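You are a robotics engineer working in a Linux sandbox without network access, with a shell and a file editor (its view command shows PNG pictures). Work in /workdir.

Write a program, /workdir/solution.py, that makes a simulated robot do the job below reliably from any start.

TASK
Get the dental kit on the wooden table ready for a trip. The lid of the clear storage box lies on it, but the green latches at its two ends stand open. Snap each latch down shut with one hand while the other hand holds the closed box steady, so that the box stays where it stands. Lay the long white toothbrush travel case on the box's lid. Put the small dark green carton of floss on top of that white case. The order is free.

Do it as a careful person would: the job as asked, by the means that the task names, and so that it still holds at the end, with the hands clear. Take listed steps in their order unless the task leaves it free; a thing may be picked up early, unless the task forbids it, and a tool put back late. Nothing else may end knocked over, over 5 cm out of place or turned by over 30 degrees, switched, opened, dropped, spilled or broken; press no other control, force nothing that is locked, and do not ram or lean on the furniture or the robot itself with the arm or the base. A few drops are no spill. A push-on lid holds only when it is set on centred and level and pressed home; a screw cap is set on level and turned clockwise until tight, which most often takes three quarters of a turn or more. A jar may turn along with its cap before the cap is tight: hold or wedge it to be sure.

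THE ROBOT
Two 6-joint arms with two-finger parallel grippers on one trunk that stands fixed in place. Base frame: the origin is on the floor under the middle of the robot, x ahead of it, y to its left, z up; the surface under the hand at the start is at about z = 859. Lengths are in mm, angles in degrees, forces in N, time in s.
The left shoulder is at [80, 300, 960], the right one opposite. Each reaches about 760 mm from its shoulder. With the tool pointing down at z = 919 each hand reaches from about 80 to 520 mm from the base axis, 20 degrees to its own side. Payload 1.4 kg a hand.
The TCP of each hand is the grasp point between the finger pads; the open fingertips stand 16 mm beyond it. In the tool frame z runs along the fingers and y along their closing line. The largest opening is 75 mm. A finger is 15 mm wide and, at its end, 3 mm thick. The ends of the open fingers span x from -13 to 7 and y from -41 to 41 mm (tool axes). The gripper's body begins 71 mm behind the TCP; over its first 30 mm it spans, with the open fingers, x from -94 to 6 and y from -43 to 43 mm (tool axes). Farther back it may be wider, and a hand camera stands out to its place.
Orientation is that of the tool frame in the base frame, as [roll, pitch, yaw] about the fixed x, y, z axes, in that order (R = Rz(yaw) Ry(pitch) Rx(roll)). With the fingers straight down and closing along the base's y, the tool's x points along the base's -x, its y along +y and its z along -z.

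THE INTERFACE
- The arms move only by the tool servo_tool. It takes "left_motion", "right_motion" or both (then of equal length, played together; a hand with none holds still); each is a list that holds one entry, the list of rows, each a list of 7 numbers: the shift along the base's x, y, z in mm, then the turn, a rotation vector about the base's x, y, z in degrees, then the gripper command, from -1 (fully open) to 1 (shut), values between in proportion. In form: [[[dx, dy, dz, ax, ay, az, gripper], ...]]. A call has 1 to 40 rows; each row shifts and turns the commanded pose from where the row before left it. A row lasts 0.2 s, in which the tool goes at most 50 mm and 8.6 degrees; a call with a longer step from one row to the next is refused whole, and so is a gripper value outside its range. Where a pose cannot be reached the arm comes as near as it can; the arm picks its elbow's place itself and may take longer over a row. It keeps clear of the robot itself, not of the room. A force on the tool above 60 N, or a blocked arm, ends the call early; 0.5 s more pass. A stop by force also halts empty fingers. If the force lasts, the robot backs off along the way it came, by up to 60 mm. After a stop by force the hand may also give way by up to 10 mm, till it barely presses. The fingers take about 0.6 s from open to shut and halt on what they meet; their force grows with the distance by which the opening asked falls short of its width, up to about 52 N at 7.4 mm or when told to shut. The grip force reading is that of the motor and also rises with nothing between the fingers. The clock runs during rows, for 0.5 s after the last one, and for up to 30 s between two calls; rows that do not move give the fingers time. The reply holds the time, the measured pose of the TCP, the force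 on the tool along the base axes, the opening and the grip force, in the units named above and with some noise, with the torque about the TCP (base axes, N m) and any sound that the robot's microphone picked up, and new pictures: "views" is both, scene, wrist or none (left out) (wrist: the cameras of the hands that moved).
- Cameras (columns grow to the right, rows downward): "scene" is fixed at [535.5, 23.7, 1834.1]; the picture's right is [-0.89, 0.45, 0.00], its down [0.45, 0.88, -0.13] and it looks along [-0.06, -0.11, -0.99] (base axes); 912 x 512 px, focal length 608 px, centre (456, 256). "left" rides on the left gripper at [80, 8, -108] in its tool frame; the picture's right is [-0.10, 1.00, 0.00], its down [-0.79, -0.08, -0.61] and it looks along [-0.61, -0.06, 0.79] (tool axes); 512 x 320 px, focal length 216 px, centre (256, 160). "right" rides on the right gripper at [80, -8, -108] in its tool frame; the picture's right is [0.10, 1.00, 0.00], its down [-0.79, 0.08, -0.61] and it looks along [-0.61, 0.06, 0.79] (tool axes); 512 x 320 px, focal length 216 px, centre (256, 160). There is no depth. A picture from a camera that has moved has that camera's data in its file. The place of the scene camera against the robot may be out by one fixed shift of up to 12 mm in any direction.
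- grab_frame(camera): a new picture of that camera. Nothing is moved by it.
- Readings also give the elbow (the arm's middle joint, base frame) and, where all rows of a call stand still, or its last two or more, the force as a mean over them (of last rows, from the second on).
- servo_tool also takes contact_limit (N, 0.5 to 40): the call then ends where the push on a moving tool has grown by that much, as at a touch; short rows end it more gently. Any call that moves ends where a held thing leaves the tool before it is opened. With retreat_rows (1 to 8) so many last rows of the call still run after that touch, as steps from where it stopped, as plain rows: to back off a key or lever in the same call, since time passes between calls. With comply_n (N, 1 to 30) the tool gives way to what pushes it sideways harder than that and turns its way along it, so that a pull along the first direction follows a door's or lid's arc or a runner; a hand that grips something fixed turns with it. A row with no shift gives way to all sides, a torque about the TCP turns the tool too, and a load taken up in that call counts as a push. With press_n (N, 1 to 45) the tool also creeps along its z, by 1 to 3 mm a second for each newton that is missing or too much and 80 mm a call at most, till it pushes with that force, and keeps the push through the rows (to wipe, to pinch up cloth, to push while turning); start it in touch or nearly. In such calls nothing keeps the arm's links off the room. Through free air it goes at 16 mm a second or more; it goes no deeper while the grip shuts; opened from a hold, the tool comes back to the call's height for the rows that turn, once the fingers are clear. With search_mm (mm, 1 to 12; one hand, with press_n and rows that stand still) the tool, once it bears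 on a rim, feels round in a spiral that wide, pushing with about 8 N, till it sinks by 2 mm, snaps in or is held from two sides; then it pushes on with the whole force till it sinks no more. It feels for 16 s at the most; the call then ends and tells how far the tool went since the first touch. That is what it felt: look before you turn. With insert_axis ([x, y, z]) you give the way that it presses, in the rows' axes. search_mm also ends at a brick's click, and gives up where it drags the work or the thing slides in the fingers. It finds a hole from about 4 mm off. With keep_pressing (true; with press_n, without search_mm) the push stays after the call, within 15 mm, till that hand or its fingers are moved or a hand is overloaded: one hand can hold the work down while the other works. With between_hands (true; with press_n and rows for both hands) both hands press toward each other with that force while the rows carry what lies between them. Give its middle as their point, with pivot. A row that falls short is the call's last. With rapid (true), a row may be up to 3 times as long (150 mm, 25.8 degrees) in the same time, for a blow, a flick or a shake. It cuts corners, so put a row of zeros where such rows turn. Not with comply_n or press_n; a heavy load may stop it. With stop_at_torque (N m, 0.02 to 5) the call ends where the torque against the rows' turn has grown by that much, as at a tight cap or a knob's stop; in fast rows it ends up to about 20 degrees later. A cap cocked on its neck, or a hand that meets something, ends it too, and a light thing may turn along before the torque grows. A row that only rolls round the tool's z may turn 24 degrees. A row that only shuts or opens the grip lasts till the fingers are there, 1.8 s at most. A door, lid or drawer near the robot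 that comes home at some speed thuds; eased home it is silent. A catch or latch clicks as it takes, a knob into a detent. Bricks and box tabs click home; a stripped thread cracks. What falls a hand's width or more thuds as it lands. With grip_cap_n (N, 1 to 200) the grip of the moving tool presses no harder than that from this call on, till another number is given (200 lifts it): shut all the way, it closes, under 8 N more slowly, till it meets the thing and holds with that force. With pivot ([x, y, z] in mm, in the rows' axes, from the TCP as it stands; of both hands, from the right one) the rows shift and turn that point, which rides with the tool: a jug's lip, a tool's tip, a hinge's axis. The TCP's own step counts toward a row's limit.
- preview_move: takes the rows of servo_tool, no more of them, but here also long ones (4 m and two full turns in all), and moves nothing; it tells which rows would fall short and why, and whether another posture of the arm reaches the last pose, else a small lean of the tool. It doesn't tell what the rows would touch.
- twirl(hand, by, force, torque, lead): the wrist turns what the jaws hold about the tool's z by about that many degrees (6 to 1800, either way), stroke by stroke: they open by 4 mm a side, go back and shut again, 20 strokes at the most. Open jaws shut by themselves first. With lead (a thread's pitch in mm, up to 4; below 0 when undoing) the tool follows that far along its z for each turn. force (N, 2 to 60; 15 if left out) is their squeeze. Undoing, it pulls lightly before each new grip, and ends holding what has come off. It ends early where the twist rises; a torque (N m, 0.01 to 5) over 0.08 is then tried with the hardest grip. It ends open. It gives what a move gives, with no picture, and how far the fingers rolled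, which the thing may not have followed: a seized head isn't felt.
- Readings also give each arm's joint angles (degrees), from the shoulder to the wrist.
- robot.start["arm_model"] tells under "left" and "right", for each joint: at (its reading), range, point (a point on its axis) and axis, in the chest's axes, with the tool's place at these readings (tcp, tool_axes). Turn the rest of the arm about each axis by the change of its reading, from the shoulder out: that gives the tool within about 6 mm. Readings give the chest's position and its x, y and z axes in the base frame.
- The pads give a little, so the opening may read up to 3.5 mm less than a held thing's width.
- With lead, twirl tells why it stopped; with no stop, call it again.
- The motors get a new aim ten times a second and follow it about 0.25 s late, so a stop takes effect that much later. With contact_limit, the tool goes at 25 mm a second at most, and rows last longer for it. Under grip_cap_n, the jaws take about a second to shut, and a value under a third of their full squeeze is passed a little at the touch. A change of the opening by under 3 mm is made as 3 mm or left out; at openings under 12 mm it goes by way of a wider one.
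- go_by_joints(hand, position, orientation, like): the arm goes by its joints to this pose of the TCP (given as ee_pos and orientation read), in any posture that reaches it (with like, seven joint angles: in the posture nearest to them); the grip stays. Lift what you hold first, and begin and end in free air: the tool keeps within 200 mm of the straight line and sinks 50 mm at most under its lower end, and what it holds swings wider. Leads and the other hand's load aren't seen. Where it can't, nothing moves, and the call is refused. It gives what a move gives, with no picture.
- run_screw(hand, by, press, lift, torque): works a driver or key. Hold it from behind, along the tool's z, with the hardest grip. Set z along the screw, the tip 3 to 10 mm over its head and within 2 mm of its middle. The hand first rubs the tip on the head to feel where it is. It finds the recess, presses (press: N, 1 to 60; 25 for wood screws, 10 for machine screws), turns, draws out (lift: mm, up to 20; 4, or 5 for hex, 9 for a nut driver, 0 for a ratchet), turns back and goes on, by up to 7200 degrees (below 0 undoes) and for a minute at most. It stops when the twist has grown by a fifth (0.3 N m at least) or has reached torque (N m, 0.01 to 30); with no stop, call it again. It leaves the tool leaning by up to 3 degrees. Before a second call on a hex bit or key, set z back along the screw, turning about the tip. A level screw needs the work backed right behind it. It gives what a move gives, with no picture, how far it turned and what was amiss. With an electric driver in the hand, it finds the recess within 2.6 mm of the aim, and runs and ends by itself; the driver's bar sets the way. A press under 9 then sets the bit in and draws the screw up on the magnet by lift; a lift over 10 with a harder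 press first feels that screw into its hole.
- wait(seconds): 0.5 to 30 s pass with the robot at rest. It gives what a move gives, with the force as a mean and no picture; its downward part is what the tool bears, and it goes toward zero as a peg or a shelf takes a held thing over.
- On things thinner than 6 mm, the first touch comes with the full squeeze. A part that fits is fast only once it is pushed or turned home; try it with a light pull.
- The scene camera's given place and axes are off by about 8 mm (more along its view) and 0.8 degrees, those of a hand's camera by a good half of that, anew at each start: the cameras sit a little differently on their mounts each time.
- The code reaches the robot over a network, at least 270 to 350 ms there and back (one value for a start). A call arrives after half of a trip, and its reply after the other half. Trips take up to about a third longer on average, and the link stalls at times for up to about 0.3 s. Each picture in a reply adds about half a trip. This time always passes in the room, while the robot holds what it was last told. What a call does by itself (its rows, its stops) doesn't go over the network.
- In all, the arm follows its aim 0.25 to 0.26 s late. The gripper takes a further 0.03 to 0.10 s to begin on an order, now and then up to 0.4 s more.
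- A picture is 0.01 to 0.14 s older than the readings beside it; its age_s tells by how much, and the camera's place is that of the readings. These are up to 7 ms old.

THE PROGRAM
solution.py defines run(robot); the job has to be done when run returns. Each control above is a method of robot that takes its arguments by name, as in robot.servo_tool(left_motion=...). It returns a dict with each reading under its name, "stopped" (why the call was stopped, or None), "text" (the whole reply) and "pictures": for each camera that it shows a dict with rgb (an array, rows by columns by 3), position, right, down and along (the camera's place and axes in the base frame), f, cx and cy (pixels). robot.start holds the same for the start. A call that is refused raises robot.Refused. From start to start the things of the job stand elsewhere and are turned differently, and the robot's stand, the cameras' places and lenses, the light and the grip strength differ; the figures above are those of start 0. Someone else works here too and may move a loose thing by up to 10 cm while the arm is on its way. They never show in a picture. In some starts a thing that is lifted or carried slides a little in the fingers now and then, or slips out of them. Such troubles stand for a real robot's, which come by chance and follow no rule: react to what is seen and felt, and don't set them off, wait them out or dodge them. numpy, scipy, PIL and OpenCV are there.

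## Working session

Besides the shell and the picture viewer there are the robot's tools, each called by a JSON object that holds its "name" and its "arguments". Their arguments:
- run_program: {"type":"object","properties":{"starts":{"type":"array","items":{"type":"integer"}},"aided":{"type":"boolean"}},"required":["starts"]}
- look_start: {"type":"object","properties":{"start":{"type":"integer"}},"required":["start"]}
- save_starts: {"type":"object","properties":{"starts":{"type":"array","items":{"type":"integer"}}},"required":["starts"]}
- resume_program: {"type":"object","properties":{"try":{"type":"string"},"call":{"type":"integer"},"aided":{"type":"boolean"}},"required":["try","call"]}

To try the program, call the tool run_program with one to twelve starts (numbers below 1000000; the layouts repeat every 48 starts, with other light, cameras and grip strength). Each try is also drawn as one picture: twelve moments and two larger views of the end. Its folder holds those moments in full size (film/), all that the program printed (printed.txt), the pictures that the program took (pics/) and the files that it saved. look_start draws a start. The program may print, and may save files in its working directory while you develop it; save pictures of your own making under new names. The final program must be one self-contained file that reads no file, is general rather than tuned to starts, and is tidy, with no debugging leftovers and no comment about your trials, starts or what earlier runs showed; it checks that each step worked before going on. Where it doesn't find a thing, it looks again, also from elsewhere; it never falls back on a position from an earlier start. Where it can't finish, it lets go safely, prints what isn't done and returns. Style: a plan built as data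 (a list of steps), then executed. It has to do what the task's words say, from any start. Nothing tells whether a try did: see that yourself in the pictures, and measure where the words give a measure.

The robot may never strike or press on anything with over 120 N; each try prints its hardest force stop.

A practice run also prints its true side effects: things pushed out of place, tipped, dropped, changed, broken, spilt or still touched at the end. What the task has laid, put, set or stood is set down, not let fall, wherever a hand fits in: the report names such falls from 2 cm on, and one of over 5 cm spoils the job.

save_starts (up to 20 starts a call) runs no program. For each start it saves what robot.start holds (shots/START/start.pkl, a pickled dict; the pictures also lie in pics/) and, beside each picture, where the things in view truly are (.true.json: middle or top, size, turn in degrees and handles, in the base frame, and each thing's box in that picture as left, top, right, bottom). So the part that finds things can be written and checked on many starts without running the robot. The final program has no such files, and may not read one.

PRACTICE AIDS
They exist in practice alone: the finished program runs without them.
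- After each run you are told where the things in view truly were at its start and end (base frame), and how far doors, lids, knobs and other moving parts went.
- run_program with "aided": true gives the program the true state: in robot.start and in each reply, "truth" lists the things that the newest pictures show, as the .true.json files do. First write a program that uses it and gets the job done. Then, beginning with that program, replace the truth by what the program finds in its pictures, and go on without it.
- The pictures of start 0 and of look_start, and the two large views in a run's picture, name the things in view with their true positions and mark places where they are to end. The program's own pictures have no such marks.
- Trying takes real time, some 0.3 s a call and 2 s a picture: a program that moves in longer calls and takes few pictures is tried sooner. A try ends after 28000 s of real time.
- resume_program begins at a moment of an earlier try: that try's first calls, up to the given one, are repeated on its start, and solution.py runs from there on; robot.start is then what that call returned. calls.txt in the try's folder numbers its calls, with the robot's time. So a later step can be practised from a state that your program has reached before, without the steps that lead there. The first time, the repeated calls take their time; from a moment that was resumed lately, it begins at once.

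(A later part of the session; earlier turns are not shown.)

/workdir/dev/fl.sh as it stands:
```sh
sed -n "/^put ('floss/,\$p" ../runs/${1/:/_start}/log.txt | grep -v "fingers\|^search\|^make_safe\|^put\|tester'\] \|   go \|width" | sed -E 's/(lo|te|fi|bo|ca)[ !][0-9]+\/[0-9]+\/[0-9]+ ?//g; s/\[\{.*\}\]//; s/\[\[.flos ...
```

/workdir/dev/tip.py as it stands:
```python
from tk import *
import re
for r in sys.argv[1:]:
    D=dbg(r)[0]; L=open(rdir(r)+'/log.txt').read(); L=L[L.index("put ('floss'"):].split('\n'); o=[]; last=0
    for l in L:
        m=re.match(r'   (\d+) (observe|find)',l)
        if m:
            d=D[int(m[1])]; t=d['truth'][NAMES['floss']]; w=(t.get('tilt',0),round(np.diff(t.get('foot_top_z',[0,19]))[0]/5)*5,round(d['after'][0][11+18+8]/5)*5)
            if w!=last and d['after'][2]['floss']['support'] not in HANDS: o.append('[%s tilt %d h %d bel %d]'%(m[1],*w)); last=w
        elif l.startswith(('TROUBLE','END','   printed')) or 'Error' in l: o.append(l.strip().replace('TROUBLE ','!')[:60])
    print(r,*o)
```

{"name": "run_program", "arguments": {"starts": [1024,1023,1017,1019], "aided": true}}

```text
start 1024: the program ran to its end; ended at 246 s after 93 calls; force stops 0; side effects: green pack tipped; picture: runs/087_start1024/film.png
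truly, at the start (base frame, mm): clear storage box middle [561.0, 7.0, 891.0], turned 156.0 degrees; clear box front latch middle [622.0, 135.0, 938.0], turned to 90.0 degrees (shut 0.0, open 90.0); clear box back latch middle [508.0, -124.0, 938.0], turned to 90.0 degrees (shut 0.0, open 90.0); toothbrush travel case middle [457.0, -206.0, 873.0], turned 98.0 degrees; clear box lid middle [561.0, 7.0, 932.0], turned 156.0 degrees; mint floss pack middle [571.0, 303.0, 866.0], turned -117.0 degrees; throat lozenges pack middle [598.0, 215.0, 878.0], turned 178.0 degrees; guest towel middle [623.0, -453.0, 857.0], its own corners [[371.0, -288.0, 857.0], [356.0, -579.0, 860.0], [857.0, -609.0, 857.0], [873.0, -317.0, 858.0]], 100% lying open; whitening strips box middle [575.0, 77.0, 875.0], turned 156.0 degrees; floss picks box middle [544.0, -29.0, 875.0], turned 156.0 degrees; toothbrush middle [583.0, -16.0, 899.0], turned 156.0 degrees; battery tester button middle [765.0, -170.0, 876.0], slid to -0.0 (shut 0.0, open 2.0); cotton scarf middle [655.0, 596.0, 857.0], its own corners [[409.0, 858.0, 857.0], [400.0, 361.0, 859.0], [899.0, 339.0, 857.0], [908.0, 835.0, 857.0]], 100% lying open; rechargeable battery middle [766.0, 150.0, 867.0], turned -96.0 degrees; battery tester middle [782.0, -158.0, 867.0], turned -100.0 degrees; rechargeable battery middle [765.0, 119.0, 867.0], turned -92.0 degrees
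truly, at the end (base frame, mm): clear storage box middle [567.0, 6.0, 891.0], turned 157.0 degrees; clear box front latch middle [628.0, 134.0, 938.0], turned to 90.0 degrees (shut 0.0, open 90.0); clear box back latch middle [516.0, -126.0, 938.0], turned to 90.0 degrees (shut 0.0, open 90.0); toothbrush travel case middle [561.0, 6.0, 954.0], turned 151.0 degrees; clear box lid middle [567.0, 6.0, 932.0], turned 157.0 degrees; mint floss pack middle [559.0, 3.0, 980.0], turned 61.0 degrees; guest towel middle [623.0, -453.0, 857.0], its own corners [[371.0, -288.0, 857.0], [356.0, -579.0, 860.0], [857.0, -609.0, 857.0], [873.0, -317.0, 858.0]], 100% lying open; throat lozenges pack middle [598.0, 215.0, 878.0], turned 178.0 degrees
truly, parts that move: clear box front latch turns from 0 (shut) to 90 (open) degrees: 90 at the start, 90 to 90 on the way, 90 at the end; clear box back latch turns from 0 (shut) to 90 (open) degrees: 90 at the start, 90 to 90 on the way, 90 at the end; battery tester button slides from 0 (shut) to 2 (open) mm: -0 at the start, -0 to -0 on the way, -0 at the end; clothes steamer switch turns from -11 (shut) to 11 (open) degrees: -11 at the start, -11 to -11 on the way, -11 at the end

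start 1023: the program ran to its end; ended at 438 s after 163 calls; force stops 0; side effects: none; picture: runs/087_start1023/film.png
truly, at the start (base frame, mm): clear storage box middle [556.0, 134.0, 889.0], turned 117.0 degrees; clear box front latch middle [685.0, 194.0, 936.0], turned to 90.0 degrees (shut 0.0, open 90.0); clear box back latch middle [433.0, 65.0, 936.0], turned to 90.0 degrees (shut 0.0, open 90.0); toothbrush travel case middle [567.0, -122.0, 870.0], turned 105.0 degrees; clear box lid middle [556.0, 134.0, 930.0], turned 117.0 degrees; mint floss pack middle [459.0, 300.0, 863.0], turned 134.0 degrees; throat lozenges pack middle [521.0, 321.0, 873.0], turned -176.0 degrees; floss picks box middle [521.0, 116.0, 873.0], turned 117.0 degrees; whitening strips box middle [612.0, 180.0, 873.0], turned 117.0 degrees; toothbrush middle [559.0, 102.0, 897.0], turned 117.0 degrees; guest towel middle [675.0, -409.0, 855.0], its own corners [[408.0, -270.0, 855.0], [422.0, -561.0, 857.0], [924.0, -540.0, 855.0], [909.0, -249.0, 856.0]], 100% lying open; rechargeable battery middle [757.0, 205.0, 865.0], turned -90.0 degrees; rechargeable battery middle [759.0, 174.0, 865.0], turned -86.0 degrees; cotton scarf middle [601.0, 638.0, 854.0], its own corners [[330.0, 874.0, 855.0], [371.0, 379.0, 856.0], [870.0, 407.0, 855.0], [829.0, 902.0, 855.0]], 100% lying open; battery dish middle [762.0, 127.0, 863.0], turned -86.0 degrees
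truly, at the end (base frame, mm): clear storage box middle [556.0, 134.0, 889.0], turned 117.0 degrees; clear box front latch middle [685.0, 194.0, 936.0], turned to 90.0 degrees (shut 0.0, open 90.0); clear box back latch middle [433.0, 65.0, 936.0], turned to 90.0 degrees (shut 0.0, open 90.0); toothbrush travel case middle [550.0, 123.0, 951.0], turned 125.0 degrees; clear box lid middle [556.0, 134.0, 930.0], turned 117.0 degrees; mint floss pack middle [547.0, 122.0, 977.0], turned 101.0 degrees; throat lozenges pack middle [521.0, 321.0, 873.0], turned -176.0 degrees; floss picks box middle [521.0, 116.0, 873.0], turned 117.0 degrees; toothbrush middle [559.0, 102.0, 897.0], turned 117.0 degrees; whitening strips box middle [612.0, 180.0, 873.0], turned 117.0 degrees; cotton scarf middle [601.0, 638.0, 854.0], its own corners [[330.0, 874.0, 855.0], [371.0, 379.0, 856.0], [870.0, 407.0, 855.0], [829.0, 902.0, 855.0]], 100% lying open; guest towel middle [675.0, -409.0, 855.0], its own corners [[408.0, -270.0, 855.0], [422.0, -561.0, 857.0], [924.0, -540.0, 855.0], [909.0, -249.0, 856.0]], 100% lying open
truly, parts that move: clear box front latch turns from 0 (shut) to 90 (open) degrees: 90 at the start, 90 to 90 on the way, 90 at the end; clear box back latch turns from 0 (shut) to 90 (open) degrees: 90 at the start, 90 to 90 on the way, 90 at the end

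start 1017: the program ran to its end; ended at 460 s after 173 calls; force stops 0; side effects: none; picture: runs/087_start1017/film.png
truly, at the start (base frame, mm): clear storage box middle [516.0, 36.0, 892.0], turned -123.0 degrees; clear box front latch middle [400.0, 117.0, 939.0], turned to 90.0 degrees (shut 0.0, open 90.0); clear box back latch middle [638.0, -36.0, 939.0], turned to 90.0 degrees (shut 0.0, open 90.0); toothbrush travel case middle [494.0, -182.0, 873.0], turned 72.0 degrees; clear box lid middle [516.0, 36.0, 932.0], turned -123.0 degrees; mint floss pack middle [579.0, 294.0, 866.0], turned 3.0 degrees; throat lozenges pack middle [564.0, 248.0, 877.0], turned 179.0 degrees; whitening strips box middle [449.0, 61.0, 876.0], turned -123.0 degrees; guest towel middle [593.0, -449.0, 857.0], its own corners [[340.0, -286.0, 857.0], [327.0, -577.0, 860.0], [829.0, -603.0, 857.0], [842.0, -311.0, 858.0]], 100% lying open; toothbrush middle [542.0, 55.0, 899.0], turned -123.0 degrees; floss picks box middle [549.0, 14.0, 876.0], turned -123.0 degrees; battery tester button middle [733.0, -165.0, 877.0], slid to -0.0 (shut 0.0, open 2.0); rechargeable battery middle [732.0, 155.0, 867.0], turned -95.0 degrees; cotton scarf middle [617.0, 600.0, 857.0], its own corners [[369.0, 860.0, 857.0], [364.0, 363.0, 859.0], [863.0, 345.0, 857.0], [868.0, 842.0, 858.0]], 100% lying open; rechargeable battery middle [731.0, 124.0, 867.0], turned -91.0 degrees; battery tester middle [750.0, -153.0, 868.0], turned -99.0 degrees
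truly, at the end (base frame, mm): clear storage box middle [516.0, 36.0, 892.0], turned -123.0 degrees; clear box front latch middle [400.0, 117.0, 939.0], turned to 90.0 degrees (shut 0.0, open 90.0); clear box back latch middle [638.0, -36.0, 939.0], turned to 90.0 degrees (shut 0.0, open 90.0); toothbrush travel case middle [514.0, 36.0, 955.0], turned 78.0 degrees; clear box lid middle [516.0, 36.0, 932.0], turned -123.0 degrees; mint floss pack middle [508.0, 37.0, 981.0], turned 0.0 degrees; guest towel middle [593.0, -449.0, 857.0], its own corners [[340.0, -286.0, 857.0], [327.0, -577.0, 860.0], [829.0, -603.0, 857.0], [842.0, -311.0, 858.0]], 100% lying open; throat lozenges pack middle [564.0, 248.0, 877.0], turned 179.0 degrees; whitening strips box middle [449.0, 61.0, 876.0], turned -123.0 degrees; cotton scarf middle [617.0, 600.0, 857.0], its own corners [[369.0, 860.0, 857.0], [364.0, 363.0, 859.0], [863.0, 345.0, 857.0], [868.0, 842.0, 858.0]], 100% lying open
truly, parts that move: clear box front latch turns from 0 (shut) to 90 (open) degrees: 90 at the start, 90 to 90 on the way, 90 at the end; clear box back latch turns from 0 (shut) to 90 (open) degrees: 90 at the start, 90 to 90 on the way, 90 at the end; battery tester button slides from 0 (shut) to 2 (open) mm: -0 at the start, -0 to -0 on the way, -0 at the end

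start 1019: the program ran to its end; ended at 346 s after 120 calls; force stops 0; side effects: none; picture: runs/087_start1019/film.png
truly, at the start (base frame, mm): clear storage box middle [523.0, -49.0, 885.0], turned -100.0 degrees; clear box front latch middle [384.0, -19.0, 932.0], turned to 90.0 degrees (shut 0.0, open 90.0); clear box back latch middle [663.0, -70.0, 932.0], turned to 90.0 degrees (shut 0.0, open 90.0); toothbrush travel case middle [573.0, -217.0, 866.0], turned 101.0 degrees; clear box lid middle [523.0, -49.0, 926.0], turned -100.0 degrees; mint floss pack middle [475.0, 166.0, 860.0], turned -115.0 degrees; throat lozenges pack middle [569.0, 205.0, 870.0], turned 179.0 degrees; whitening strips box middle [451.0, -51.0, 869.0], turned -100.0 degrees; floss picks box middle [562.0, -56.0, 869.0], turned -100.0 degrees; toothbrush middle [540.0, -22.0, 893.0], turned -100.0 degrees; cotton scarf middle [656.0, 515.0, 851.0], its own corners [[404.0, 771.0, 851.0], [406.0, 275.0, 853.0], [906.0, 263.0, 851.0], [904.0, 760.0, 851.0]], 100% lying open; guest towel middle [647.0, -534.0, 851.0], its own corners [[391.0, -375.0, 851.0], [383.0, -666.0, 854.0], [884.0, -685.0, 851.0], [893.0, -394.0, 852.0]], 100% lying open; battery tester button middle [783.0, -249.0, 870.0], slid to -0.0 (shut 0.0, open 2.0); battery tester middle [800.0, -236.0, 861.0], turned -99.0 degrees; rechargeable battery middle [775.0, -84.0, 861.0], turned -87.0 degrees; rechargeable battery middle [777.0, 71.0, 861.0], turned -95.0 degrees
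truly, at the end (base frame, mm): clear storage box middle [523.0, -49.0, 885.0], turned -100.0 degrees; clear box front latch middle [384.0, -19.0, 932.0], turned to 90.0 degrees (shut 0.0, open 90.0); clear box back latch middle [663.0, -70.0, 932.0], turned to 90.0 degrees (shut 0.0, open 90.0); toothbrush travel case middle [512.0, -39.0, 948.0], turned 80.0 degrees; clear box lid middle [523.0, -49.0, 926.0], turned -100.0 degrees; mint floss pack middle [508.0, -39.0, 974.0], turned -25.0 degrees; throat lozenges pack middle [569.0, 205.0, 870.0], turned 179.0 degrees; whitening strips box middle [451.0, -51.0, 869.0], turned -100.0 degrees; guest towel middle [647.0, -534.0, 851.0], its own corners [[391.0, -375.0, 851.0], [383.0, -666.0, 854.0], [884.0, -685.0, 851.0], [893.0, -394.0, 852.0]], 100% lying open
truly, parts that move: clear box front latch turns from 0 (shut) to 90 (open) degrees: 90 at the start, 90 to 90 on the way, 90 at the end; clear box back latch turns from 0 (shut) to 90 (open) degrees: 90 at the start, 90 to 90 on the way, 90 at the end; battery tester button slides from 0 (shut) to 2 (open) mm: -0 at the start, -0 to -0 on the way, -0 at the end
```

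```bash
cd /workdir/dev && python3 tip.py 087:1024 087:1023 087:1017 087:1019; bash fl.sh 087:1024 | grep -v plan | head -40
```

```text
087:1024 [19 tilt 0 h 20 bel 20] !test drop #60 [22 tilt 90 h 30 bel 20] [24 tilt 90 h 30 bel 30] printed 1 [ 0.1 -1.   0. ] [32 tilt 180 h 20 bel 20] END #93 cpu 60
087:1023 [28 tilt 0 h 20 bel 20] !test drop #66 [31 tilt 90 h 45 bel 20] [33 tilt 90 h 45 bel 45] printed 1 [-0.1  1.   0. ] !the floss lies on its side #97 printed 1 [1.  0.2 0. ] !the floss lies on its side #130 printed 1 [-0.7  0.7  0. ] [61 tilt 0 h 20 bel 20] END #163 cpu 137
087:1017 [23 tilt 0 h 20 bel 20] !test drop #78 [26 tilt 90 h 30 bel 20] [27 tilt 90 h 30 bel 30] printed 1 [-0.7 -0.7  0. ] !the floss lies on its side #108 printed 1 [ 0.5 -0.9  0. ] !the floss lies on its side #141 printed 1 [-1.  0. -0.] [51 tilt 0 h 20 bel 20] END #173 cpu 148
087:1019 [19 tilt 0 h 20 bel 20] !test drop #57 [22 tilt 90 h 30 bel 20] [23 tilt 90 h 30 bel 30] printed 1 [-0.9 -0.5 -0. ] !the floss lies on its side #90 printed 1 [ 0.2 -1.  -0. ] [33 tilt 90 h 30 bel 25] [39 tilt 0 h 20 bel 20] END #120 cpu 101
   19 observe #44 left  fl 91/54/2 fl 91/54/0 fl 61/48/0 fl!34/35/0 
   20 observe #46 left  fl 98/52/2 fl 100/52/0 fl 59/44/0 fl!36/30/0 
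   21 observe #49 left  fl 88/38/0 fl 91/38/0 fl 59/30/0 fl!38/21/1 
TROUBLE test drop #60
release ('left', 'floss', 'table') #61 cpu 29
   22 observe #65 scene   fl!43/51/4 fl!45/51/0 
   23 find #65 scene ['floss']  fl 80/57/0 fl 89/69/0 True
   24 observe #68 left  fl!18/48/0 fl!20/48/1 fl!39/48/2 fl!18/48/1 fl!45/47/0 fl 100/57/0 fl 70/46/0 
   25 observe #70 left [] [-0.6 -0.4 -1.4] fl 96/78/15 
   printed 1 [ 0.1 -1.   0. ]
   26 observe #74 left  fl 89/66/2 fl 88/66/0 fl!57/55/0 fl!52/60/0 
   27 observe #77 left  fl 70/68/0 fl 73/69/0 fl!55/56/0 fl!45/64/1 
   28 observe #79 left  fl 100/76/1 fl 95/76/1 fl 59/58/1 fl 79/75/3 
   29 observe #83 scene [['case']]  
   30 observe #85 left  fl 90/36/1 fl 89/35/0 
   31 observe #88 left  fl 95/34/0 fl 95/33/0 
release ('left', 'floss', 'case') #89 cpu 60
   32 observe #93 scene   fl 73/81/1 fl 73/81/0 
END #93 cpu 60
```

```bash
cd /workdir && sed -n 62,170p src/c_motion.py; sh dev/mk.sh
```

```text
        tips = balls[:, 2] > -20
        near, rest = self.gaps(hand, q, balls[tips], but), self.gaps(hand, q, balls[~tips], but)
        return (over(9 - near[..., 1:]) ** 2).sum(-1) + 0.5 * (over(12 - rest) ** 2).sum(-1)

    def load(self, hand, opening):
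        """The balls of a hand together with points over what it holds."""
        balls = hand_balls(opening)
        for name, thing in self.world.things.items():
            if thing.support == hand:
                origin, axes, size = self.world.block(name)
                points = np.vstack([BRICK * size * [1, share, 1] for share in (0.15, 0.45, 0.75, 1)])
                balls.append(np.c_[placed(points, origin, axes), np.zeros(len(points))])
        return np.vstack(balls)

    def route(self, hand, start, goal, opening, other_q):
        """A smooth path of joint angles that keeps away from the things and from the other arm."""
        arm, balls = self.arms[hand], self.load(hand, opening)
        way, error = np.linspace(0, 1, 15)[:, None], self.world.joint_error(hand)
        line = start + (arm.within_reach(goal - error) + error - start) * way ** 2 * (3 - 2 * way)

        def paths(rows):
            return line + 3 * way * (1 - way) * ((1 - way) * rows[..., None, :6] + way * rows[..., None, 6:])

        def gaps(q):
            return np.concatenate([self.gaps(hand, q, balls), self.arm_gap(hand, q, other_q)[..., None]], -1)

        def cost(rows):
            q = paths(rows)
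            length = norm(np.diff(arm.pose(q)[0], axis=-2)) + 2 * norm(np.diff(q, axis=-2))
            return (over(wanted - gaps(q)) ** 2).sum((-1, -2)) + self.strain(hand, q).sum(-1) + 0.5 * length.sum(-1)

        free, tcp = gaps(line), arm.pose(line)[0]
        wanted = np.minimum(32, np.minimum(*(free[k] + 0.35 * norm(tcp - tcp[k])[:, None] for k in (0, -1))))
        if (free > wanted - 3).all():
            return line
        path = paths(minimise(cost, np.zeros(12), np.tile([25, 35, 35, 35, 25, 25], 2), 240, 10)[0])
        if (gaps(path) < np.minimum(free[[0, -1]].min(0), 5) - 4).any():
            raise Trouble(f"no free way for the {hand} hand")
        return path

    def getting_clear(self, hand, start, opening, room):
        """A short path that takes a hand, and what it holds, so far from the table and from all things."""
        arm, balls, way = self.arms[hand], self.load(hand, opening), np.linspace(0.25, 1, 4)[:, None]
        tcp, axes = arm.pose(start)
        wanted = room - over(room - self.gaps(hand, start, balls)) * (1 - way)

        def cost(ends):
            there, turned = arm.pose(ends)
            gaps = self.gaps(hand, start + (ends - start)[:, None] * way, balls)
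            return ((over(wanted - gaps) ** 2).sum((1, 2)) + (norm((there - tcp) * [2, 2, 1]) / 6) ** 2
                    + 3000 * ((turned - axes) ** 2).sum((1, 2)) + 10 * self.strain(hand, ends))

        return start + (minimise(cost, start, np.full(6, 18), 800, 12)[0] - start) * way

    def view(self, hand, points, other_q, distance, seen_from=(), pull=Z):
        """A pose from which the hand's camera has these points in view, away from earlier viewpoints.
        The camera is drawn to the side that pull points to, the more so the longer that is."""
        arm, (mount, mount_axes) = self.arms[hand], self.world.mounts[hand]

        def cost(q):
            tcp, axes = arm.pose(q)
            eye = tcp + axes @ mount
            local = (points - eye[:, None]) @ axes @ mount_axes
            across, down = np.degrees([abs(np.arctan2(local[..., 0], local[..., 2])),
                                       np.arctan2(local[..., 1], local[..., 2])])
            hidden = over(across, 42) + over(abs(down), 30) + over(np.minimum(down + 9, 34 - across + 0.4 * down))
            sight = eye - points.mean(0)
            return ((hidden ** 2).mean(-1) + ((norm(sight) - distance) / 20) ** 2 + 40 * (1 - unit(sight) @ pull)
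                    + sum(over(160 - norm(eye - earlier)) ** 2 / 300 for earlier in seen_from) + self.strain(hand, q, 12)
                    + (over(65 - self.gaps(hand, q, self.load(hand, 75))) ** 2).sum(-1)
                    + over(60 - self.arm_gap(hand, q, other_q)) ** 2 + 15 * (1 + axes[:, 2, 2]) + (q[:, 5] / 50) ** 2)

        return minimise(cost, [20, 15, 85, 30, 90, 0], [45, 50, 55, 52, 45, 100])[0]

    def latch_stroke(self, hand, latch, finger, rows, depth=20, overshoot=0):
        """Joint angles that take a fingertip from above an open latch round with it till it is down.
        rows: leaning and shift along the hinge."""
        origin, axes = self.world.hinge(latch)
        tool = leaning(rows)[..., None, :, :]
        way = np.array([(0, 16, 30), (0, 16, 30), (0, 17, 10), (0, 16.5, -6), (0, 14, 3 - depth),
                        (0, LATCH_PLATE[1][2] - overshoot, -depth)])
        tips = origin + (way + rows[..., None, 3:] * X) @ axes.T
        tips[..., :1, :] += 22 * (Z - tool[..., 2])
        corner = fingertip(finger) - TIP_HALF * np.tanh(4 * axes[:, 1] @ tool)
        return self.arms[hand].solve(tips - apply(tool, corner), tool)

    def lid_touch(self, hand, latch, rows):
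        """Joint angles that bring the shut fingertips down on the lid; rows: leaning and place from the hinge."""
        origin, axes = self.world.hinge(latch)
        tool = leaning(rows)[..., None, :, :]
        tips = origin + rows[..., None, 3:] @ axes.T[:2] + np.outer(np.array([40, 18, 0]) + HINGE_INSET[1] + 3, Z)
        return self.arms[hand].solve(tips - tool @ fingertip(0), tool)

    def touch_cost(self, hand, latch, finger, q, force):
        """Cost of strokes q that end with a fingertip, and nothing else, pushing on the box."""
        arm, balls, tip = self.arms[hand], np.vstack(hand_balls(75 * abs(finger))), fingertip(finger)
        tcp, tool = arm.pose(q[:, -1])
        centres = placed(balls[:, :3], tcp, tool)
        origin, axes, size = self.world.block("box")
        tub, lid = (origin, axes, size - 10 * Y), (origin + (size[2] - 11) * Z, axes, np.r_[size[:2] + [10, 0], 11])
        from_box = np.minimum(block_distance(centres, tub), block_distance(centres, lid)) - balls[:, 3]
        from_latch = block_distance(centres, self.world.plate(latch, 0)) - balls[:, 3]
        higher = centres[..., 2] - (tcp + tool @ tip)[:, 2:]
        too_near = np.maximum(np.minimum(0.12 * norm(balls[:, :3] - tip) - 1, 10) - from_box,
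                              np.minimum(0.2 * higher - 0.5, 10) - from_latch)
        return (self.strain(hand, q).max(-1) + 0.2 * self.strain(hand, arm.pushing(q[:, -1], tip, force), 3)
                + 100 * over(arm.wind_up(q[:, -1], tip, force), 0.7) ** 2
                + 3 * over(too_near).max(-1) ** 2 + 15 * (1 + tool[:, 2, 2])
                + self.crowding(hand, q[:, -1], balls, ("box", latch)))
```

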